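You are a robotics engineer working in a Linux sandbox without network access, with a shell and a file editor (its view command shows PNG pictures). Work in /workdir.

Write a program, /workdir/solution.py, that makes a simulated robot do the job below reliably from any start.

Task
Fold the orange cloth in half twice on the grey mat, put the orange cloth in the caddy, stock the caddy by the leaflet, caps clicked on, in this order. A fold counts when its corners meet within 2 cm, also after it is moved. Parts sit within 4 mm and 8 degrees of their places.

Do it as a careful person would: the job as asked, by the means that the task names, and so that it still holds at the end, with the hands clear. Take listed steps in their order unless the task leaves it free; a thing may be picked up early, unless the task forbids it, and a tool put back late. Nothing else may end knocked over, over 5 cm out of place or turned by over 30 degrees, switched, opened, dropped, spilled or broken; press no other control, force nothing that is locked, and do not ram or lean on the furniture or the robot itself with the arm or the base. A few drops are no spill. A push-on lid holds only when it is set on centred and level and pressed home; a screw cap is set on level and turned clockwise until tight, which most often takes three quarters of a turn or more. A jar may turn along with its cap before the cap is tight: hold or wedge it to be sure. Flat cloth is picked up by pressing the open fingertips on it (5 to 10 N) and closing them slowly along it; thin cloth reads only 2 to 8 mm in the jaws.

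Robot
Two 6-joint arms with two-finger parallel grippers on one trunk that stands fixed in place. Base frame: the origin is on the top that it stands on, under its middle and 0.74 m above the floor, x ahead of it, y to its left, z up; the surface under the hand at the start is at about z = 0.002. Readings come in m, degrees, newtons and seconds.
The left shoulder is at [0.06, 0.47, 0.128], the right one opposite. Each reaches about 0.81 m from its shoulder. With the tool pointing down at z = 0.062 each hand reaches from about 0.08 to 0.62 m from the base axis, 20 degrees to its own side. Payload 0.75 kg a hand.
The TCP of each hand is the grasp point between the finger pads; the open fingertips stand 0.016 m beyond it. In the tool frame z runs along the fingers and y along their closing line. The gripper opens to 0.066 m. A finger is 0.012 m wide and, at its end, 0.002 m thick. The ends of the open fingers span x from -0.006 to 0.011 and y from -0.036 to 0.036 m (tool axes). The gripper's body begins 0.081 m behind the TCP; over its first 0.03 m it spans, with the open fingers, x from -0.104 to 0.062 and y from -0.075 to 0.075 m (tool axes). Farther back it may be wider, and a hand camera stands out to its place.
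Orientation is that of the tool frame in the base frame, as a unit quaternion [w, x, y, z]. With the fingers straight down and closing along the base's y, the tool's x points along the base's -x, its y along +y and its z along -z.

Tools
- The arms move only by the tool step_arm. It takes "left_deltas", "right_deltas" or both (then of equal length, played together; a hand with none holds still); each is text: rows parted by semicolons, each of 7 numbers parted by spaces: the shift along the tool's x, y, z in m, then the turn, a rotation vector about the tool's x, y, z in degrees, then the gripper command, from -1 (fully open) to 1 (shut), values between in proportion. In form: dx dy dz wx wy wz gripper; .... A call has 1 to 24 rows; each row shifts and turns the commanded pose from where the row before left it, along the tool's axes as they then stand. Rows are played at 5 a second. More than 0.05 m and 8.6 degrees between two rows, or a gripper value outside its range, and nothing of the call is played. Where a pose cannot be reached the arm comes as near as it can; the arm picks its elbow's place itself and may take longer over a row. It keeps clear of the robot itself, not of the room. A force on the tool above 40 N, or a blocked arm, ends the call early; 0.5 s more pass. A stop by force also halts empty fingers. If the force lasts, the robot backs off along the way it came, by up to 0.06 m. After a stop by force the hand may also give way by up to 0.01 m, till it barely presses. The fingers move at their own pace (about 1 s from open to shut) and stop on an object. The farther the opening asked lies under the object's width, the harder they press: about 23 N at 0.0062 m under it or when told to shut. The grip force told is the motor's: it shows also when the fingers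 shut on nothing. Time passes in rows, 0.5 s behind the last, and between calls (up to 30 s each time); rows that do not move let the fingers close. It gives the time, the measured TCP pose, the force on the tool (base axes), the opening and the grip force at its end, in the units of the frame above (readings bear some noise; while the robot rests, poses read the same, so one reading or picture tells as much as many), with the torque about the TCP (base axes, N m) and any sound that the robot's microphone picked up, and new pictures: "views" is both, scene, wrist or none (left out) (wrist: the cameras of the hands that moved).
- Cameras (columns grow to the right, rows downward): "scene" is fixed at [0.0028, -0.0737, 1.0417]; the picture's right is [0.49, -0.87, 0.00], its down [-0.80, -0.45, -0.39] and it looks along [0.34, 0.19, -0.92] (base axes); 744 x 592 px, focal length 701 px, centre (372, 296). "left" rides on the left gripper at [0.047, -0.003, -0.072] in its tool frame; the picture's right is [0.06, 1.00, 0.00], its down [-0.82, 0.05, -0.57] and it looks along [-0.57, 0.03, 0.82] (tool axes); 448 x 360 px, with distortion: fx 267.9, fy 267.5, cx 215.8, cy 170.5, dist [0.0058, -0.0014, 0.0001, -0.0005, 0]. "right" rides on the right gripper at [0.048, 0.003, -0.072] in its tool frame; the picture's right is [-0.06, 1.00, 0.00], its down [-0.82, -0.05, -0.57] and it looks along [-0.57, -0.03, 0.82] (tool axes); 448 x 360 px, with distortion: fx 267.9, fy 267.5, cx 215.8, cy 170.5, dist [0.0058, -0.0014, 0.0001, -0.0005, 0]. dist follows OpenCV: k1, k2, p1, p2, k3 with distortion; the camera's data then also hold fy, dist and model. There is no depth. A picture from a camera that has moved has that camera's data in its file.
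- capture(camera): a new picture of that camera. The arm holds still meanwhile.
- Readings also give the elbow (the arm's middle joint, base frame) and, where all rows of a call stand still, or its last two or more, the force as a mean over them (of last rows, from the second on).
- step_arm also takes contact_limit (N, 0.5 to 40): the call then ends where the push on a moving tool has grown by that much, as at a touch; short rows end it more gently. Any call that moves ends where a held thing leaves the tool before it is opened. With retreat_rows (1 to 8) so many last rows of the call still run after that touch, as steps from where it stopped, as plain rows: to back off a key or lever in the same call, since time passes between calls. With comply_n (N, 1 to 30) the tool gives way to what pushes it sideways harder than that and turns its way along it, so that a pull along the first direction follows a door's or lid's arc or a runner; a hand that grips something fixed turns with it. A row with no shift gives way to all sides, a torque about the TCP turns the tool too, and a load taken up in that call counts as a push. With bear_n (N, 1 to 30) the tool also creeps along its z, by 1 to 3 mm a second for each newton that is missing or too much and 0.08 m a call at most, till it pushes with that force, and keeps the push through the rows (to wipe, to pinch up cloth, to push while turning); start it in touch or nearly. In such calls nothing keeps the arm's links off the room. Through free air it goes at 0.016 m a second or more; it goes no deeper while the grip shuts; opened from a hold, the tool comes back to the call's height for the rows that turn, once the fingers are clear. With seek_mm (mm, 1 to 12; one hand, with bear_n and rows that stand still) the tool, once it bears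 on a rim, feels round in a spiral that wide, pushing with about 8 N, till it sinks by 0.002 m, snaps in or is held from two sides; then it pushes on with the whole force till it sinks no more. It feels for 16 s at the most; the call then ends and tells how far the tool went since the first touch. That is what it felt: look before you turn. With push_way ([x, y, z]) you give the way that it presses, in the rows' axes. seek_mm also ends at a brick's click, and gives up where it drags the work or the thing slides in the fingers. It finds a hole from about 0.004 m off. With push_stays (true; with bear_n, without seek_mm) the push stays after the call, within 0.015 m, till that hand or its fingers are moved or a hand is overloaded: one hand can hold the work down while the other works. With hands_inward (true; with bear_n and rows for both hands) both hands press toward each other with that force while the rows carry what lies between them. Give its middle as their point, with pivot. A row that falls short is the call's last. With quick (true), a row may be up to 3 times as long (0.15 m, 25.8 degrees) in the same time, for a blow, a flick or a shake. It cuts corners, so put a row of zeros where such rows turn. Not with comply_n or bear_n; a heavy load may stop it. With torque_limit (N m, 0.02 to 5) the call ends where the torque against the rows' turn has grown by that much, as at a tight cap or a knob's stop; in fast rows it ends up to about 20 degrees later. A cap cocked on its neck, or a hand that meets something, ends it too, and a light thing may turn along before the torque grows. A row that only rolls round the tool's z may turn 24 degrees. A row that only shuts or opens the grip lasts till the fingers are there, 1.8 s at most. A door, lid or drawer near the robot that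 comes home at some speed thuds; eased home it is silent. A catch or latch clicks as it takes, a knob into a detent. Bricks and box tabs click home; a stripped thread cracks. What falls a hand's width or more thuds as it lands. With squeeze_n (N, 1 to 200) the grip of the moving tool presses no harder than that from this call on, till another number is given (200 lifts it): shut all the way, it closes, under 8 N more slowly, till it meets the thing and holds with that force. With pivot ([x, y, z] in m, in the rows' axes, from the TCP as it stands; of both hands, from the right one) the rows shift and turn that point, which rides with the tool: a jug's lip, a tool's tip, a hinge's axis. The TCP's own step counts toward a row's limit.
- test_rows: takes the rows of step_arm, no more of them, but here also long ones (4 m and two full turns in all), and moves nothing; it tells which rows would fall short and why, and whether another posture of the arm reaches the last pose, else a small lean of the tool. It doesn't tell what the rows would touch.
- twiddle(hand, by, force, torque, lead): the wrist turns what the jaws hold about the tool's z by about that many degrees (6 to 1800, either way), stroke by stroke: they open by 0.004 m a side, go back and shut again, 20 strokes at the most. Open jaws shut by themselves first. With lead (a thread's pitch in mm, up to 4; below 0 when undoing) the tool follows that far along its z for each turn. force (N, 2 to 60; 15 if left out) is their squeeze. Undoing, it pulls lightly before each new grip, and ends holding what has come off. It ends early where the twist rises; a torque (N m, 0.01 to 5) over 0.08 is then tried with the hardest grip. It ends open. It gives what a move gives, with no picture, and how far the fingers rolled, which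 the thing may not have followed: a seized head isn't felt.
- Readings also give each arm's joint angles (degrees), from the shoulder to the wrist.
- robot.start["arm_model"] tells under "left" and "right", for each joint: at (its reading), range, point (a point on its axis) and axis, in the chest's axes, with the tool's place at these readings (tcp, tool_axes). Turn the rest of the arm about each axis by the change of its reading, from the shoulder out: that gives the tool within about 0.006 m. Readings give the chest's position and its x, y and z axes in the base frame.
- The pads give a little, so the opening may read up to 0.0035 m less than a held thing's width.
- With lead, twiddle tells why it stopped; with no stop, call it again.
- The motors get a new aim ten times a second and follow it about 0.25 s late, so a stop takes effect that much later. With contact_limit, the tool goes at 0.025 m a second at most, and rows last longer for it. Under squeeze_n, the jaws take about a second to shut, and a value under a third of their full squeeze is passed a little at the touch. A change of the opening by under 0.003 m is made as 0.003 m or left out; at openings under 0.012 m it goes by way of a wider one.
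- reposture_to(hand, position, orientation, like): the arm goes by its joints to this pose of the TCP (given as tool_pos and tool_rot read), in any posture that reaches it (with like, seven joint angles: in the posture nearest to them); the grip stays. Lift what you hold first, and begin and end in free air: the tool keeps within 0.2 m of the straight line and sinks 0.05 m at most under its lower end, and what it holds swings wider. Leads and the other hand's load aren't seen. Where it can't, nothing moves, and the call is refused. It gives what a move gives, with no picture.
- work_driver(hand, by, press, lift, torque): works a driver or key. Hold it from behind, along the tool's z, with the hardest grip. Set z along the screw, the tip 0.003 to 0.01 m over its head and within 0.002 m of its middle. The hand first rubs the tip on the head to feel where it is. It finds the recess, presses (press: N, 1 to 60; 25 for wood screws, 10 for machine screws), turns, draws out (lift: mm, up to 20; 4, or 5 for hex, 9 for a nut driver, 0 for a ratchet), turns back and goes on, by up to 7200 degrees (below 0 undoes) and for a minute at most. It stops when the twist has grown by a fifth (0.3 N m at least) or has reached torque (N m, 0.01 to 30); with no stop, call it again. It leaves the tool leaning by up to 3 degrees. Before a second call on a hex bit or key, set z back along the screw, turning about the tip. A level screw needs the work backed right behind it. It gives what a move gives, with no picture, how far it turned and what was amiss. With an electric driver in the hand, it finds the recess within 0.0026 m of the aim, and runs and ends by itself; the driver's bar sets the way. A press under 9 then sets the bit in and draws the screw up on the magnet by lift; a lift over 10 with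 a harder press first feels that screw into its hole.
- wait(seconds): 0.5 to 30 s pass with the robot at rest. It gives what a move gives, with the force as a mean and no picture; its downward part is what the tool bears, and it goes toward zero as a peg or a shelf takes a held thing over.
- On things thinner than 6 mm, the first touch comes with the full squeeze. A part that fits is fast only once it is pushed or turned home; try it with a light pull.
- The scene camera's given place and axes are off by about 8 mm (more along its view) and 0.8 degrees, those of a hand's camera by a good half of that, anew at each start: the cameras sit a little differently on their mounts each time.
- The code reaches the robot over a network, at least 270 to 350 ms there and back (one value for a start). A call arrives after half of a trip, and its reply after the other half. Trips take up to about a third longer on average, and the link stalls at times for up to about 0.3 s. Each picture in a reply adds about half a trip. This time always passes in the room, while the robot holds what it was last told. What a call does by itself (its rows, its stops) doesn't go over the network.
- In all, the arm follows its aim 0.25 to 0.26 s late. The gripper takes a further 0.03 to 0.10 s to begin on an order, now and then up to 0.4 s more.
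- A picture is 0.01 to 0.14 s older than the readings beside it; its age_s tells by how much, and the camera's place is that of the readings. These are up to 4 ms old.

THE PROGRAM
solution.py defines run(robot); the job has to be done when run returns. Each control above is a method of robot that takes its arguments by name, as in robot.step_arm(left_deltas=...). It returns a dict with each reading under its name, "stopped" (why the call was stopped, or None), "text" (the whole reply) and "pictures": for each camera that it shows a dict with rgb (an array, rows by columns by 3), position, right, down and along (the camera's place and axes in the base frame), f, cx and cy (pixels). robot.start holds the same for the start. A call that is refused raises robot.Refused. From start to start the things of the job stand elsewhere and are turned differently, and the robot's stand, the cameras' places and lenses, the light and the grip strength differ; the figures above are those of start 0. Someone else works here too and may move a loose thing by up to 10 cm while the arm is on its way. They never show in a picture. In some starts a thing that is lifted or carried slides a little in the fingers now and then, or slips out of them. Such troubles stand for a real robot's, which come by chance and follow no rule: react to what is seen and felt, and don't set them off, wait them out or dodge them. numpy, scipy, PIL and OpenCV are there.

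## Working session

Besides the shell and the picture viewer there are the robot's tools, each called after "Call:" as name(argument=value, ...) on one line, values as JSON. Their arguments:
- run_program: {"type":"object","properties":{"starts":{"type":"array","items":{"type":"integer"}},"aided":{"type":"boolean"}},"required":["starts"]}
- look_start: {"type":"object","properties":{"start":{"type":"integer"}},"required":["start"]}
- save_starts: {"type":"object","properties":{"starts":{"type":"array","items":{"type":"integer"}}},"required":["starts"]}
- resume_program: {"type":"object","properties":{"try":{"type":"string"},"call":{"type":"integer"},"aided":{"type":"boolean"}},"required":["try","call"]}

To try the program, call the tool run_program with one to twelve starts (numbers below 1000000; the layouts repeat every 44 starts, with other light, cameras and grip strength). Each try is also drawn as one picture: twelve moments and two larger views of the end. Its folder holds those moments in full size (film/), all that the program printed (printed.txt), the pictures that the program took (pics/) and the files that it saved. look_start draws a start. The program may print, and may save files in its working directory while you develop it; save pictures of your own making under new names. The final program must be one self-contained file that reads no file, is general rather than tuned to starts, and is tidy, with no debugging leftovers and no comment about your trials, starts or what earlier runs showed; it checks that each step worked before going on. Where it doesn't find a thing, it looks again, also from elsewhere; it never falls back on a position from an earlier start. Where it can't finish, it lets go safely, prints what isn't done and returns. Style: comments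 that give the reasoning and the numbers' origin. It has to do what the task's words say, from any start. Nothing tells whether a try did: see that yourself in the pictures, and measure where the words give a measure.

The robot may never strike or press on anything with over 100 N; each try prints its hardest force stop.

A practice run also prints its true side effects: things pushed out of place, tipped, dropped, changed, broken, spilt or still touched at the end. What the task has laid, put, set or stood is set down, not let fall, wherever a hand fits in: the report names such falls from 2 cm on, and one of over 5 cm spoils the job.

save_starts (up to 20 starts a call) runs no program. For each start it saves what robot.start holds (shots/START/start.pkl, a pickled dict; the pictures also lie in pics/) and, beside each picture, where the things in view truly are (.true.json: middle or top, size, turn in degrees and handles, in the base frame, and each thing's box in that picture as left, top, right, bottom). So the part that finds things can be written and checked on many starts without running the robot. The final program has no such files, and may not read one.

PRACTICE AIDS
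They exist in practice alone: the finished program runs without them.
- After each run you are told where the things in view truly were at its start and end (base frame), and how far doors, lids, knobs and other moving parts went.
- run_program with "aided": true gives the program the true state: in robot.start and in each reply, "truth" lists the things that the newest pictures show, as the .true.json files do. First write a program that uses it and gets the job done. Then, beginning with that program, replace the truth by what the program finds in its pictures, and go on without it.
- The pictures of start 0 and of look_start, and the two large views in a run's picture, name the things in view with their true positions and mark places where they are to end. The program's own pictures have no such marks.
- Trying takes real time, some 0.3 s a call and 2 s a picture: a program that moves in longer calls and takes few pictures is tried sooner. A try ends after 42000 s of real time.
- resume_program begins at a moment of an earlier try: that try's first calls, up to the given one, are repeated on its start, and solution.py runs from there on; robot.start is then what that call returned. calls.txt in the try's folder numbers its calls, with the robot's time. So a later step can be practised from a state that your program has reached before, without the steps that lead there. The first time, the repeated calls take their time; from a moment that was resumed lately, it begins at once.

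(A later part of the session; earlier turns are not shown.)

```bash
cd /workdir; ls; wc -l src/*.py dev/*.py; for s in 0 7 8 10; do echo "== $s"; grep -E "^(cloth|plan|saved|##)|bear" runs/017_start$s/dbg.txt | cut -c1-220; done
```

```text
dev
pics
runs
shots
solution.py
src
start0
   171 src/a_kin.py
   453 src/b_view.py
   181 src/c_arm.py
   145 src/d_room.py
   169 src/e_find.py
   112 src/g_cloth.py
    95 dev/base.py
    16 dev/build.py
    12 dev/c1.py
   103 dev/cal1.py
    35 dev/cal2.py
    34 dev/cal3.py
    43 dev/cal4.py
    93 dev/cl.py
    25 dev/col.py
    40 dev/fing.py
    17 dev/fr.py
    21 dev/fr2.py
    31 dev/fr3.py
    26 dev/h1.py
    60 dev/hook.py
  1303 dev/lib.py
    25 dev/logv.py
    17 dev/mont.py
    28 dev/p1.py
     5 dev/p2.py
    16 dev/p3.py
    14 dev/p4.py
     9 dev/p5.py
    44 dev/replay.py
    28 dev/t1.py
     8 dev/t2.py
     4 dev/t3.py
    22 dev/t4.py
    25 dev/top.py
    16 dev/x1.py
    54 dev/x10.py
    16 dev/x2.py
    17 dev/x3.py
    15 dev/x4.py
    24 dev/x5.py
    12 dev/x6.py
    24 dev/x7.py
     8 dev/x8.py
     7 dev/x9.py
  3623 total
== 0
saved survey 25 87.3
## begin
cloth [[0.276, -0.209, 0.003], [0.348, -0.218, 0.003], [0.462, -0.253, 0.005], [0.412, -0.032, 0.004]] 0.42 0.055 sides [0.223 0.073 0.119 0.227] {}
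plan [{'left': [397, -50, -57, 25, 0], 'right': [442, -235, 136, 0, 0]}]
plan [{'left': [397, -50, -57, 45, 0], 'right': [442, -235, 136, 0, -15]}, {'left': [152, -8, -90, 20, 0], 'right': [154, -252, 135, 0, 0]}, {'left': [286, -8, -90, 10, 0], 'right': [287, -252, 135, 0, 0]}, {'left': [437
 33  104 l n5 [ 0.3979 -0.0503  0.0073] e [ 0.7 -1.  -1.9 -0.4 -0.1  0.4] F [-5.0, 6.4, 10.6] op 0.032 0.0 {'bear_n': 5, 'push_way': [0.4216, 0.0005, 0.9068]} 
 34  110 l n1 [ 0.4004 -0.0507  0.0074] e [ 2.4 -0.3  0.  -0.3 -0.3  0.1] F [-1.8, 1.6, 6.7] op 0.0041 3.8 {'bear_n': 5, 'push_way': [0.4284, 0.0025, 0.9036]} 
 35  112 r n5 [ 0.4431 -0.2332  0.0032] e [ 0.9  0.8 -3.9  0.2 -0.2  0. ] F [-1.6, -2.9, 13.7] op 0.0323 0.9 {'bear_n': 5, 'push_way': [-0.0013, 0.0028, 1.0]} 
 36  118 r n1 [ 0.4427 -0.2339  0.0036] e [-0.3 -0.7  0.4 -0.2  0.2  0. ] F [-1.7, -1.5, 6.2] op 0.0071 12.2 {'bear_n': 5, 'push_way': [-0.0015, 0.0073, 1.0]} 
## lay0
cloth [[0.355, -0.041, 0.042], [0.461, -0.233, 0.054], [0.452, -0.258, 0.29], [0.4, -0.049, 0.262]] 0.2 0.292 sides [0.225 0.22  0.237 0.217] {}
## lay1
cloth [[0.147, -0.003, 0.034], [0.171, -0.25, 0.051], [0.166, -0.273, 0.292], [0.165, -0.001, 0.271]] 0.11 0.292 sides [0.238 0.249 0.242 0.273] {}
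## lay2
cloth [[0.18, 0.003, 0.001], [0.194, -0.244, 0.003], [0.299, -0.272, 0.154], [0.3, -0.001, 0.134]] 0.48 0.154 sides [0.179 0.247 0.186 0.272] {}
## lay3
cloth [[0.198, 0.011, 0.003], [0.205, -0.247, 0.003], [0.453, -0.274, 0.041], [0.446, -0.004, 0.016]] 0.86 0.041 sides [0.249 0.258 0.252 0.271] {}
## lay4
cloth [[0.209, 0.014, 0.003], [0.209, -0.248, 0.003], [0.464, -0.273, 0.025], [0.459, -0.005, 0.003]] 0.88 0.026 sides [0.251 0.262 0.257 0.269] {}
 50  148 l n5 [ 0.4502 -0.0083  0.0082] e [ 2.2  1.6 -6.4  0.1 -0.   0.2] F [-3.2, 3.2, 6.5] op 0.002 23.6 {'bear_n': 5, 'push_way': [0.5084, -0.0013, 0.8611]} 
 51  151 l n6 [ 0.4549 -0.0075  0.008 ] e [ 4.6  0.9 -0.2 -0.4 -0.3  0.8] F [-1.5, 1.4, 5.9] op 0.0354 0.0 {'bear_n': 5, 'push_way': [0.5077, -0.0016, 0.8615]} 
 52  153 r n5 [ 0.4523 -0.2507  0.0037] e [ 1.4  1.  -4.6  0.1 -0.4  0. ] F [-1.6, -0.1, 9.1] op 0.0031 3.8 {'bear_n': 5, 'push_way': [-0.0024, -0.0013, 1.0]} 
 53  155 r n6 [ 0.4538 -0.2494  0.0034] e [ 1.4  1.3 -0.3  0.2 -0.3 -0.1] F [0.5, 0.8, 7.3] op 0.0354 0.2 {'bear_n': 5, 'push_way': [-0.0063, 0.0048, 1.0]} 
## top0
saved flat 55 162.3
## flat
cloth [[0.21, 0.014, 0.003], [0.211, -0.248, 0.003], [0.472, -0.268, 0.012], [0.479, -0.003, 0.003]] 0.93 0.025 sides [0.27  0.262 0.262 0.265] {}
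plan [{'left': [346, -6, -90, 10, 0], 'right': [348, -248, 90, 0, 0]}]
plan [{'left': [346, -6, -90, 20, 0], 'right': [348, -248, 90, 0, 0]}, {'left': [488, -92, -106, 40, 45], 'right': [374, -306, 62, 0, 0]}, {'left': [417, -54, -118, 15, 30], 'right': [303, -268, 62, 0, 0]}, {'left': [341
 62  177 l n5 [ 0.348  -0.0064  0.0054] e [ 0.7 -1.1 -5.1 -0.2 -0.2  0.2] F [-2.0, 3.8, 11.3] op 0.032 0.1 {'bear_n': 5, 'push_way': [0.1731, -0.0005, 0.9849]} 
 63  183 l n1 [ 0.3487 -0.0081  0.0054] e [ 0.5 -1.5 -0.  -0.6 -0.4  0. ] F [2.6, -4.2, 7.8] op 0.0027 4.4 {'bear_n': 5, 'push_way': [0.1758, -0.0031, 0.9844]} 
 64  185 r n5 [ 0.3487 -0.2474  0.0035] e [ 1.   0.7 -3.6  0.2 -0.3  0. ] F [-2.0, -2.3, 13.7] op 0.032 0.5 {'bear_n': 5, 'push_way': [-0.0015, -0.0013, 1.0]} 
 65  187 r n1 [ 0.3468 -0.2471  0.0038] e [-1.8  0.3  0.2 -0.2  0.3  0.3] F [-2.6, -0.7, 8.8] op 0.0024 23.5 {'bear_n': 5, 'push_way': [0.0015, 0.0043, 1.0]} 
## f1_0
cloth [[0.351, 0.02, 0.04], [0.36, -0.249, 0.03], [0.36, -0.271, 0.051], [0.353, 0.002, 0.038]] 0.13 0.173 sides [0.018 0.269 0.03  0.273] {}
## f1_4
cloth [[0.458, -0.044, 0.003], [0.33, -0.288, 0.01], [0.305, -0.296, 0.011], [0.452, -0.06, 0.005]] 0.51 0.024 sides [0.017 0.276 0.026 0.278] {}
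## top1
saved fold1 76 215.7
## strip
cloth [[0.458, -0.044, 0.004], [0.33, -0.288, 0.01], [0.305, -0.296, 0.01], [0.452, -0.06, 0.005]] 0.52 0.015 sides [0.017 0.276 0.026 0.278] {}
plan [{'left': [274, -109, 150, -30, 0], 'right': [375, -167, 60, 0, 6]}]
plan [{'left': [274, -109, 150, -30, 15], 'right': [358, -157, 60, 0, 15]}, {'left': [212, -161, 140, -30, 30], 'right': [286, -223, 50, 5, 0]}, {'left': [263, -99, 140, -30, 30], 'right': [338, -162, 50, 5, 0]}, {'left'
 83  234 l n5 [ 0.2726 -0.1106  0.006 ] e [ 0.1 -1.5 -5.4 -0.3 -0.3 -0.2] F [-4.6, 12.3, 9.3] op 0.035 0.0 {'bear_n': 5, 'push_way': [-0.4947, -0.0022, 0.8691]} 
 84  236 l n1 [ 0.2703 -0.1128  0.0061] e [-2.3 -2.1  0.1 -0.1 -0.3 -0.4] F [0.4, -3.1, -0.8] op 0.0 17.8 {'bear_n': 5, 'push_way': [-0.5013, -0.0035, 0.8653]} ['stopped in row 1 (left hand): the held thing left the tool
 86  239 r n5 [ 0.3769 -0.1657  0.0057] e [ 1.9  1.4 -2.1  0.3 -0.5 -0.6] F [-1.6, -3.0, 14.0] op 0.0432 0.0 {'bear_n': 5, 'push_way': [-0.0025, -0.1094, 0.994]} 
 87  242 r n6 [ 0.3721 -0.1592  0.0055] e [11.3 -3.1 -0.1  1.1 -1.7 -0.4] F [7.5, 1.1, 10.0] op 0.0034 23.1 {'bear_n': 5, 'push_way': [0.0057, -0.1045, 0.9945]} 
## f2_0
cloth [[0.457, -0.05, 0.004], [0.334, -0.284, 0.011], [0.402, -0.17, 0.037], [0.355, -0.164, 0.053]] 0.34 0.167 sides [0.161 0.264 0.135 0.05 ] {}
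## f2_4
cloth [[0.457, -0.051, 0.004], [0.334, -0.284, 0.01], [0.415, -0.223, 0.008], [0.412, -0.183, 0.003]] 0.33 0.05 sides [0.139 0.264 0.101 0.04 ] {}
## top2
saved fold2 99 273.1
## end
cloth [[0.457, -0.051, 0.005], [0.334, -0.284, 0.01], [0.415, -0.224, 0.007], [0.412, -0.184, 0.003]] 0.34 0.049 sides [0.14  0.264 0.101 0.04 ] {}
== 7
saved survey 25 87.6
## begin
cloth [[0.321, -0.098, 0.007], [0.382, -0.161, 0.003], [0.505, -0.222, 0.003], [0.495, -0.025, 0.004]] 0.34 0.061 sides [0.189 0.088 0.137 0.197] {}
plan [{'left': [485, -55, -31, 40, 0], 'right': [489, -211, 131, 0, 0]}]
plan [{'left': [485, -55, -19, 45, -45], 'right': [489, -211, 131, 0, -30]}, {'left': [157, -24, -45, 20, -15], 'right': [157, -259, 135, 0, 0]}, {'left': [291, -24, -45, 15, 0], 'right': [291, -259, 135, 0, 0]}, {'left'
 35  107 l n5 [ 0.4847 -0.0559  0.0099] e [ 0.3 -0.3 -2.2 -0.1 -0.6 -0.1] F [-0.8, 2.6, 10.6] op 0.032 0.1 {'bear_n': 5, 'push_way': [0.6434, 0.0006, 0.7656]} 
 36  113 l n1 [ 0.4864 -0.0556  0.0099] e [ 1.7  0.3  0.  -0.2 -0.1  0.2] F [-2.3, 3.8, 6.9] op 0.003 7.5 {'bear_n': 5, 'push_way': [0.6508, -0.0023, 0.7592]} 
 37  115 r n5 [ 0.4942 -0.2082  0.0028] e [ 3.3  2.  -5.6  0.4 -0.8  0. ] F [-2.7, -1.6, 9.0] op 0.0315 0.2 {'bear_n': 5, 'push_way': [0.0028, -0.0001, 1.0]} 
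 38  121 r n1 [ 0.4967 -0.2053  0.0026] e [ 2.3  2.7 -0.3  0.5 -0.7  0.4] F [0.4, 0.4, 7.5] op 0.0023 7.7 {'bear_n': 5, 'push_way': [-0.001, 0.0151, 0.9999]} 
## lay0
cloth [[0.38, -0.026, 0.059], [0.484, -0.237, 0.085], [0.48, -0.233, 0.281], [0.477, -0.043, 0.253]] 0.24 0.299 sides [0.218 0.237 0.196 0.192] {}
## lay1
cloth [[0.136, -0.018, 0.045], [0.167, -0.268, 0.088], [0.163, -0.283, 0.289], [0.156, -0.013, 0.257]] 0.14 0.305 sides [0.213 0.256 0.202 0.272] {}
## lay2
cloth [[0.166, -0.022, 0.001], [0.221, -0.265, 0.003], [0.298, -0.28, 0.152], [0.287, -0.01, 0.119]] 0.41 0.169 sides [0.169 0.249 0.168 0.272] {}
## lay3
cloth [[0.192, -0.01, 0.003], [0.227, -0.276, 0.003], [0.443, -0.279, 0.039], [0.442, -0.01, 0.007]] 0.87 0.055 sides [0.25  0.268 0.219 0.271] {}
## lay4
cloth [[0.205, -0.01, 0.003], [0.237, -0.282, 0.003], [0.462, -0.279, 0.023], [0.446, -0.01, 0.003]] 0.87 0.039 sides [0.241 0.274 0.226 0.27 ] {}
 52  153 l n5 [ 0.4555 -0.0262  0.0094] e [ 1.2 -0.7 -2.8 -0.5 -0.4 -0. ] F [-1.4, -6.0, 8.9] op 0.0023 5.7 {'bear_n': 5, 'push_way': [0.4268, 0.0008, 0.9043]} 
 53  156 l n6 [ 0.464  -0.0174  0.0077] e [ 8.5  8.7 -1.7  0.3  0.3  1.2] F [-2.2, -2.2, 6.6] op 0.0361 1.2 {'bear_n': 5, 'push_way': [0.4373, 0.0028, 0.8993]} 
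 54  158 r n5 [ 0.4587 -0.264   0.0034] e [ 0.2  0.  -6.2  0.1 -0.  -0.1] F [-3.0, 2.7, 11.5] op 0.0022 6.9 {'bear_n': 5, 'push_way': [-0.0027, 0.0066, 1.0]} 
 55  161 r n6 [ 0.4564 -0.2709  0.0039] e [-2.  -6.7  0.5 -0.8  1.  -0.1] F [-3.2, -0.2, 7.8] op 0.0356 0.1 {'bear_n': 5, 'push_way': [-0.0016, 0.0085, 1.0]} 
## top0
saved flat 57 168.1
## flat
cloth [[0.209, -0.01, 0.003], [0.24, -0.282, 0.003], [0.47, -0.277, 0.006], [0.447, -0.008, 0.003]] 0.9 0.026 sides [0.238 0.274 0.23  0.27 ] {}
plan [{'left': [352, -26, -84, 15, 0], 'right': [378, -275, 96, 0, 0]}]
plan [{'left': [352, -26, -84, 25, 0], 'right': [378, -275, 96, 0, 0]}, {'left': [493, -95, -106, 40, 45], 'right': [375, -316, 62, 0, 0]}, {'left': [422, -57, -118, 15, 30], 'right': [305, -278, 62, 0, 0]}, {'left': [34
 65  184 l n5 [ 0.3513 -0.0262  0.0067] e [-0.   0.2 -2.8 -0.2 -0.1  0. ] F [-1.9, 2.5, 10.5] op 0.0317 0.0 {'bear_n': 5, 'push_way': [0.2658, 0.0054, 0.964]} 
 66  190 l n1 [ 0.3531 -0.0248  0.0068] e [ 1.8  1.4  0.1 -0.  -0.1  0.3] F [1.6, -0.2, 6.5] op 0.0026 3.8 {'bear_n': 5, 'push_way': [0.2698, 0.0043, 0.9629]} 
 67  192 r n5 [ 0.3787 -0.274   0.0033] e [ 1.5  0.7 -4.3  0.1 -0.2  0.2] F [-2.1, -0.7, 12.6] op 0.032 0.0 {'bear_n': 5, 'push_way': [0.0006, -0.0048, 1.0]} 
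 68  195 r n1 [ 0.3783 -0.2737  0.0034] e [-0.4  0.2  0.1  0.1  0.1 -0. ] F [0.9, 0.9, 8.3] op 0.0016 33.2 {'bear_n': 5, 'push_way': [0.0021, -0.0007, 1.0]} 
## f1_0
cloth [[0.336, 0.0, 0.033], [0.371, -0.268, 0.047], [0.372, -0.28, 0.041], [0.342, -0.008, 0.048]] 0.1 0.17 sides [0.018 0.271 0.013 0.274] {}
## f1_4
cloth [[0.456, -0.043, 0.003], [0.323, -0.28, 0.011], [0.325, -0.293, 0.01], [0.447, -0.044, 0.005]] 0.5 0.026 sides [0.009 0.272 0.013 0.277] {}
## top1
saved fold1 79 228.4
## strip
cloth [[0.456, -0.043, 0.003], [0.323, -0.281, 0.011], [0.325, -0.293, 0.01], [0.447, -0.044, 0.005]] 0.51 0.019 sides [0.009 0.273 0.012 0.277] {}
plan [{'left': [277, -111, 152, -30, 0], 'right': [376, -165, 62, 0, 6]}]
plan [{'left': [277, -111, 152, -30, 15], 'right': [360, -156, 62, 0, 15]}, {'left': [216, -168, 140, -30, 30], 'right': [288, -228, 50, 0, 15]}, {'left': [268, -107, 140, -20, 15], 'right': [339, -167, 50, 0, 15]}, {'le
 88  249 l n5 [ 0.2795 -0.1153  0.0078] e [ 1.4 -2.6 -4.5 -0.7 -0.6 -0.3] F [-2.7, 0.4, 12.0] op 0.0361 0.3 {'bear_n': 5, 'push_way': [-0.5001, 0.001, 0.866]} 
 89  251 l n1 [ 0.2859 -0.1133  0.0078] e [ 6.4  2.   0.   0.  -0.   0.2] F [0.2, 0.7, 5.4] op 0.0018 33.3 {'bear_n': 5, 'push_way': [-0.5135, -0.0051, 0.8581]} 
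 90  253 r n5 [ 0.3775 -0.1647  0.0053] e [ 1.3  0.8 -2.3  0.1 -0.2 -0.3] F [-4.1, -3.1, 13.3] op 0.0432 0.1 {'bear_n': 5, 'push_way': [-0.0049, -0.1093, 0.994]} 
 91  255 r n6 [ 0.3718 -0.1587  0.0043] e [10.7 -3.3 -1.   1.  -1.4 -0.7] F [7.6, 2.4, 7.6] op 0.0025 32.9 {'bear_n': 5, 'push_way': [-0.0016, -0.1073, 0.9942]} 
## f2_0
cloth [[0.392, -0.146, 0.032], [0.375, -0.194, 0.076], [0.383, -0.198, 0.078], [0.404, -0.128, 0.066]] 0.16 0.181 sides [0.04  0.067 0.009 0.074] {}
## f2_4
cloth [[0.332, -0.2, 0.003], [0.341, -0.193, 0.009], [0.343, -0.202, 0.009], [0.368, -0.165, 0.006]] 0.25 0.033 sides [0.05  0.013 0.009 0.045] {}
## top2
saved fold2 103 292.3
## end
cloth [[0.332, -0.2, 0.003], [0.34, -0.193, 0.01], [0.342, -0.203, 0.01], [0.368, -0.166, 0.006]] 0.25 0.031 sides [0.05  0.013 0.01  0.045] {}
== 8
saved survey 26 90.2
## begin
cloth [[0.327, -0.078, 0.004], [0.379, -0.151, 0.003], [0.483, -0.235, 0.007], [0.49, -0.015, 0.004]] 0.37 0.054 sides [0.175 0.09  0.134 0.22 ] {}
plan [{'left': [473, -26, -75, 35, 0], 'right': [472, -211, 119, 0, 0]}]
plan [{'left': [473, -26, -75, 45, 30], 'right': [472, -211, 119, 5, -15]}, {'left': [154, 18, -90, 15, 0], 'right': [156, -227, 135, 0, 0]}, {'left': [288, 18, -90, 5, 0], 'right': [290, -227, 135, 0, 0]}, {'left': [439
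 35  109 l n5 [ 0.4748 -0.0263  0.0081] e [ 1.  -1.3 -0.4 -0.4 -0.3  0.1] F [-2.2, 3.6, 8.2] op 0.0321 0.2 {'bear_n': 5, 'push_way': [0.5695, -0.0018, 0.822]} 
 36  115 l n1 [ 0.4738 -0.0288  0.0083] e [-1.  -2.4  0.2 -0.4 -0.1 -0. ] F [-2.0, 2.7, 6.6] op 0.0051 4.2 {'bear_n': 5, 'push_way': [0.5766, -0.0042, 0.817]} 
 37  117 r n5 [ 0.472  -0.2107  0.0034] e [ 1.1  0.7 -4.2  0.2 -0.4 -0.1] F [-3.7, -2.7, 13.9] op 0.0311 0.0 {'bear_n': 5, 'push_way': [0.0013, 0.0019, 1.0]} 
 38  123 r n1 [ 0.4742 -0.211   0.0038] e [ 2.1 -0.4  0.4  0.4 -0.2 -0.2] F [-1.9, -1.6, 6.8] op 0.0035 4.4 {'bear_n': 5, 'push_way': [0.0006, 0.009, 1.0]} 
## lay0
cloth [[0.48, -0.002, 0.035], [0.502, -0.206, 0.066], [0.482, -0.232, 0.287], [0.487, -0.021, 0.271]] 0.2 0.291 sides [0.237 0.208 0.223 0.212] {}
## lay1
cloth [[0.159, 0.026, 0.037], [0.174, -0.227, 0.061], [0.172, -0.244, 0.287], [0.167, 0.029, 0.273]] 0.17 0.292 sides [0.236 0.255 0.227 0.273] {}
## lay2
cloth [[0.197, 0.025, 0.003], [0.212, -0.226, 0.003], [0.304, -0.245, 0.148], [0.299, 0.026, 0.136]] 0.41 0.153 sides [0.168 0.251 0.173 0.271] {}
## lay3
cloth [[0.197, 0.028, 0.003], [0.212, -0.226, 0.003], [0.459, -0.239, 0.037], [0.447, 0.025, 0.019]] 0.89 0.04 sides [0.251 0.254 0.25  0.265] {}
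## lay4
cloth [[0.208, 0.036, 0.003], [0.216, -0.237, 0.003], [0.474, -0.239, 0.02], [0.461, 0.021, 0.003]] 0.9 0.023 sides [0.253 0.273 0.259 0.261] {}
 52  155 l n5 [0.4516 0.017  0.0074] e [ 0.3 -0.6 -4.  -0.5 -0.1  0.2] F [-1.3, 2.8, 8.4] op 0.0019 32.7 {'bear_n': 5, 'push_way': [0.4269, -0.0001, 0.9043]} 
 53  157 l n6 [0.4551 0.018  0.007 ] e [ 3.5  1.1 -0.4 -0.2 -0.2  0.4] F [-0.8, 2.3, 7.7] op 0.0354 0.1 {'bear_n': 5, 'push_way': [0.435, -0.0017, 0.9004]} 
 54  159 r n5 [ 0.4523 -0.2284  0.0036] e [ 0.1  0.2 -4.9  0.2 -0.2 -0. ] F [-3.9, -2.9, 13.8] op 0.0019 33.1 {'bear_n': 5, 'push_way': [-0.0001, 0.0019, 1.0]} 
 55  162 r n6 [ 0.4507 -0.232   0.0042] e [-1.4 -3.4  0.6 -0.5  0.7  0. ] F [-4.6, -2.4, 4.7] op 0.0356 0.1 {'bear_n': 5, 'push_way': [-0.0007, 0.0063, 1.0]} 
## top0
saved flat 57 169.0
## flat
cloth [[0.208, 0.036, 0.003], [0.216, -0.237, 0.003], [0.48, -0.238, 0.008], [0.477, 0.022, 0.004]] 0.94 0.018 sides [0.269 0.273 0.264 0.26 ] {}
plan [{'left': [347, 19, -88, 5, 0], 'right': [355, -226, 92, 0, 0]}]
plan [{'left': [347, 19, -88, 15, 0], 'right': [355, -226, 92, 0, 0]}, {'left': [491, -66, -118, 25, 45], 'right': [376, -282, 62, 0, 0]}, {'left': [420, -28, -118, 10, 30], 'right': [305, -244, 62, 0, 0]}, {'left': [344
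 63  182 l n5 [0.3471 0.0176 0.0045] e [ 0.6 -0.5 -4.6 -0.2 -0.2  0.2] F [-0.9, 1.7, 14.2] op 0.0319 0.0 {'bear_n': 5, 'push_way': [0.0918, -0.0024, 0.9958]} 
 64  188 l n1 [0.3445 0.0164 0.0047] e [-2.6 -1.2  0.2  0.1  0.2 -0.4] F [0.3, 0.2, 7.3] op 0.0024 13.9 {'bear_n': 5, 'push_way': [0.0948, -0.0049, 0.9955]} 
 65  190 r n5 [ 0.3545 -0.2257  0.004 ] e [ 0.3  0.2 -1.5 -0.  -0.  -0. ] F [-4.7, -4.9, 12.7] op 0.0319 0.1 {'bear_n': 5, 'push_way': [-0.0067, -0.0001, 1.0]} 
 66  193 r n1 [ 0.3565 -0.2255  0.0036] e [ 1.9  0.2 -0.3  0.2 -0.2 -0.2] F [0.2, -1.4, 12.3] op 0.0022 32.2 {'bear_n': 5, 'push_way': [-0.0067, -0.0001, 1.0]} 
## f1_0
cloth [[0.349, 0.045, 0.037], [0.36, -0.226, 0.031], [0.368, -0.247, 0.05], [0.36, 0.03, 0.037]] 0.11 0.172 sides [0.019 0.271 0.029 0.277] {}
## f1_4
cloth [[0.456, -0.02, 0.003], [0.318, -0.251, 0.008], [0.306, -0.271, 0.007], [0.453, -0.033, 0.005]] 0.5 0.024 sides [0.013 0.269 0.023 0.28 ] {}
## top1
saved fold1 77 222.7
## strip
cloth [[0.456, -0.02, 0.003], [0.318, -0.251, 0.008], [0.307, -0.271, 0.007], [0.453, -0.034, 0.005]] 0.51 0.015 sides [0.014 0.269 0.023 0.278] {}
plan [{'left': [275, -77, 149, -20, 0], 'right': [373, -136, 59, 0, 6]}]
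plan [{'left': [275, -77, 149, -20, 15], 'right': [356, -126, 59, 0, 15]}, {'left': [215, -136, 140, -20, 30], 'right': [287, -197, 50, 0, 15]}, {'left': [266, -75, 140, -20, 15], 'right': [339, -136, 50, 0, 15]}, {'left
 86  244 l n5 [ 0.2754 -0.0782  0.0046] e [-0.1 -1.5 -6.8 -0.4 -0.   0.1] F [0.1, 0.8, 6.4] op 0.0362 1.0 {'bear_n': 5, 'push_way': [-0.3417, -0.0014, 0.9398]} 
 87  246 l n1 [ 0.277  -0.0774  0.0042] e [ 1.6  0.8 -0.4  0.2 -0.3 -0.2] F [0.0, -0.4, 7.1] op 0.0016 33.2 {'bear_n': 5, 'push_way': [-0.3452, -0.0073, 0.9385]} 
 88  248 r n5 [ 0.3724 -0.1359  0.0062] e [ 0.7  0.  -3.   0.  -0.1 -0.4] F [-3.2, -3.6, 12.8] op 0.0435 0.0 {'bear_n': 5, 'push_way': [0.001, -0.1083, 0.9941]} 
 89  250 r n6 [ 0.3677 -0.1309  0.0046] e [11.2 -5.2 -1.6  1.  -1.2 -0.5] F [5.1, 0.1, 8.2] op 0.0035 32.6 {'bear_n': 5, 'push_way': [0.0022, -0.1071, 0.9942]} 
## f2_0
cloth [[0.414, -0.085, 0.062], [0.364, -0.18, 0.066], [0.361, -0.187, 0.055], [0.412, -0.09, 0.081]] 0.14 0.176 sides [0.02  0.107 0.013 0.113] {}
## f2_4
cloth [[0.382, -0.131, 0.003], [0.345, -0.174, 0.016], [0.329, -0.183, 0.009], [0.405, -0.125, 0.003]] 0.27 0.045 sides [0.024 0.058 0.02  0.096] {}
## top2
saved fold2 101 288.3
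## end
cloth [[0.382, -0.131, 0.003], [0.347, -0.175, 0.014], [0.328, -0.183, 0.007], [0.405, -0.125, 0.003]] 0.29 0.029 sides [0.024 0.057 0.022 0.096] {}
== 10
saved survey 25 87.3
## begin
cloth [[0.293, -0.09, 0.003], [0.357, -0.139, 0.003], [0.496, -0.185, 0.005], [0.439, 0.023, 0.004]] 0.4 0.058 sides [0.185 0.081 0.146 0.216] {}
plan [{'left': [431, 2, 105, -20, 0], 'right': [479, -169, 139, 0, 0]}]
plan [{'left': [431, 2, 105, -30, -30], 'right': [479, -169, 139, 0, -30]}, {'left': [156, 13, 75, -15, -15], 'right': [158, -227, 135, 0, 0]}, {'left': [289, 13, 75, -5, 0], 'right': [292, -227, 135, 0, 0]}, {'left': [4
 35  108 l n5 [0.4314 0.0014 0.0058] e [ 1.3 -1.3 -4.6 -0.5 -0.5 -0. ] F [-1.9, 2.6, 10.2] op 0.0319 0.2 {'bear_n': 5, 'push_way': [-0.3407, -0.0032, 0.9402]} 
 36  111 l n1 [0.4326 0.0006 0.0059] e [ 1.1 -0.7  0.  -0.3 -0.2 -0. ] F [1.5, -1.4, 8.2] op 0.002 33.0 {'bear_n': 5, 'push_way': [-0.3509, 0.0027, 0.9364]} 
 37  113 r n5 [ 0.4793 -0.1676  0.0033] e [ 1.   0.7 -3.9  0.2 -0.2 -0.1] F [-1.0, 0.2, 15.8] op 0.0323 1.2 {'bear_n': 5, 'push_way': [0.0038, 0.0015, 1.0]} 
 38  119 r n1 [ 0.4802 -0.167   0.0036] e [ 0.8  0.5  0.3  0.3 -0.2  0.1] F [-0.3, 0.2, 7.0] op 0.0029 9.0 {'bear_n': 5, 'push_way': [0.0029, 0.0058, 1.0]} 
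## lay0
cloth [[0.424, 0.035, 0.037], [0.492, -0.158, 0.05], [0.484, -0.193, 0.284], [0.436, 0.02, 0.273]] 0.19 0.288 sides [0.237 0.205 0.237 0.219] {}
## lay1
cloth [[0.154, 0.023, 0.037], [0.172, -0.224, 0.05], [0.166, -0.249, 0.293], [0.17, 0.022, 0.278]] 0.12 0.293 sides [0.242 0.248 0.244 0.271] {}
## lay2
cloth [[0.191, 0.02, 0.003], [0.204, -0.225, 0.004], [0.299, -0.25, 0.152], [0.303, 0.021, 0.137]] 0.38 0.153 sides [0.175 0.245 0.178 0.271] {}
## lay3
cloth [[0.195, 0.027, 0.003], [0.208, -0.222, 0.008], [0.45, -0.248, 0.041], [0.449, 0.022, 0.018]] 0.81 0.041 sides [0.254 0.249 0.246 0.271] {}
## lay4
cloth [[0.207, 0.033, 0.003], [0.216, -0.222, 0.013], [0.464, -0.248, 0.026], [0.463, 0.024, 0.003]] 0.85 0.036 sides [0.256 0.255 0.25  0.273] {}
 52  151 l n5 [0.4525 0.0123 0.0062] e [ 1.  -1.6 -2.4 -0.3 -0.1  0.1] F [-3.8, 2.7, 8.7] op 0.002 33.5 {'bear_n': 5, 'push_way': [-0.4196, -0.0057, 0.9077]} 
 53  153 l n6 [0.4547 0.0123 0.0061] e [ 2.1 -0.  -0.2 -0.1 -0.3  0.3] F [0.8, -1.1, 6.9] op 0.0352 0.0 {'bear_n': 5, 'push_way': [-0.4248, -0.0031, 0.9053]} 
 54  155 r n5 [ 0.4593 -0.2286  0.0033] e [ 1.3 -0.4 -6.3  0.  -0.2 -0.2] F [-2.6, -0.4, 10.8] op 0.0026 7.8 {'bear_n': 5, 'push_way': [-0.0079, 0.0073, 0.9999]} 
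 55  157 r n6 [ 0.4612 -0.2275  0.0036] e [ 1.8  1.   0.3  0.4 -0.5  0.1] F [2.1, 2.5, 7.0] op 0.0356 0.0 {'bear_n': 5, 'push_way': [-0.0096, 0.0097, 0.9999]} 
## top0
saved flat 58 166.5
## flat
cloth [[0.206, 0.033, 0.003], [0.221, -0.223, 0.012], [0.474, -0.248, 0.009], [0.472, 0.025, 0.003]] 0.91 0.035 sides [0.266 0.257 0.254 0.273] {}
plan [{'left': [349, 18, -87, 5, 0], 'right': [361, -226, 93, 0, 0]}]
plan [{'left': [349, 18, -87, 15, 0], 'right': [361, -226, 93, 0, 0]}, {'left': [493, -66, -118, 25, 45], 'right': [378, -281, 62, 0, 0]}, {'left': [422, -28, -118, 10, 30], 'right': [307, -244, 62, 0, 0]}, {'left': [346
 66  182 l n5 [0.3496 0.0175 0.0046] e [-0.1  0.2 -5.2 -0.   0.  -0. ] F [-1.1, 1.9, 13.6] op 0.0319 0.7 {'bear_n': 5, 'push_way': [0.0934, -0.0038, 0.9956]} 
 67  185 l n1 [0.3458 0.0146 0.0046] e [-3.7 -2.9 -0.  -0.   0.2 -0.2] F [-1.4, 0.4, 8.2] op 0.002 32.8 {'bear_n': 5, 'push_way': [0.0934, -0.0038, 0.9956]} 
 68  187 r n5 [ 0.364  -0.2236  0.0035] e [ 1.8  1.7 -5.8  0.3 -0.5 -0.1] F [-1.9, -1.6, 13.0] op 0.0323 0.7 {'bear_n': 5, 'push_way': [0.0022, 0.0036, 1.0]} 
 69  193 r n1 [ 0.3626 -0.2224  0.0035] e [-1.4  1.4 -0.  -0.3 -0.1  0.6] F [-0.5, 0.9, 6.3] op 0.0024 10.6 {'bear_n': 5, 'push_way': [0.0066, 0.0128, 0.9999]} 
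## f1_0
cloth [[0.344, 0.043, 0.04], [0.339, -0.226, 0.037], [0.36, -0.257, 0.064], [0.364, 0.019, 0.04]] 0.11 0.174 sides [0.031 0.269 0.046 0.277] {}
## f1_4
cloth [[0.452, -0.014, 0.003], [0.34, -0.259, 0.003], [0.293, -0.27, 0.008], [0.445, -0.038, 0.006]] 0.51 0.022 sides [0.025 0.269 0.049 0.277] {}
## top1
saved fold1 80 226.7
## strip
cloth [[0.452, -0.015, 0.003], [0.34, -0.259, 0.003], [0.293, -0.27, 0.008], [0.445, -0.038, 0.006]] 0.52 0.02 sides [0.024 0.268 0.049 0.277] {}
plan [{'left': [274, -83, 151, -25, 0], 'right': [379, -142, 61, 0, 6]}]
plan [{'left': [274, -83, 151, -25, 15], 'right': [362, -133, 61, 0, 15]}, {'left': [214, -134, 140, -30, 15], 'right': [292, -199, 50, 0, 15]}, {'left': [266, -73, 140, -20, 0], 'right': [343, -138, 50, 0, 15]}, {'left'
 87  245 l n5 [ 0.2732 -0.0853  0.0053] e [-1.1 -0.4 -7.1 -0.1 -0.1 -0. ] F [0.0, 0.0, 6.8] op 0.0361 0.0 {'bear_n': 5, 'push_way': [-0.4237, -0.0007, 0.9058]} 
 88  247 l n1 [ 0.2749 -0.0851  0.0053] e [ 1.6  0.2 -0.1 -0.2 -0.1  0.2] F [-1.4, 3.9, 5.8] op 0.0022 33.0 {'bear_n': 5, 'push_way': [-0.4256, -0.0024, 0.9049]} 
 89  249 r n5 [ 0.3792 -0.1404  0.0059] e [ 1.9  1.  -2.7  0.2 -0.4 -0.6] F [-2.9, -3.4, 11.9] op 0.0436 0.1 {'bear_n': 5, 'push_way': [-0.0018, -0.1108, 0.9938]} 
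 90  251 r n6 [ 0.3808 -0.1414  0.0042] e [ 17.8 -10.5  -1.6   0.6  -1.4  -1.2] F [6.5, -0.7, 7.9] op 0.0013 32.7 {'bear_n': 5, 'push_way': [0.0041, -0.1064, 0.9943]} 
## f2_0
cloth [[0.351, -0.07, 0.003], [0.326, -0.162, 0.003], [0.328, -0.164, 0.022], [0.376, -0.134, 0.051]] 0.13 0.172 sides [0.084 0.095 0.019 0.064] {}
## f2_4
cloth [[0.263, -0.132, 0.003], [0.276, -0.165, 0.003], [0.299, -0.163, 0.024], [0.361, -0.148, 0.003]] 0.27 0.033 sides [0.099 0.035 0.031 0.067] {}
## top2
saved fold2 102 285.0
## end
cloth [[0.263, -0.132, 0.003], [0.276, -0.165, 0.003], [0.297, -0.165, 0.027], [0.361, -0.148, 0.006]] 0.28 0.033 sides [0.099 0.035 0.032 0.069] {}
```

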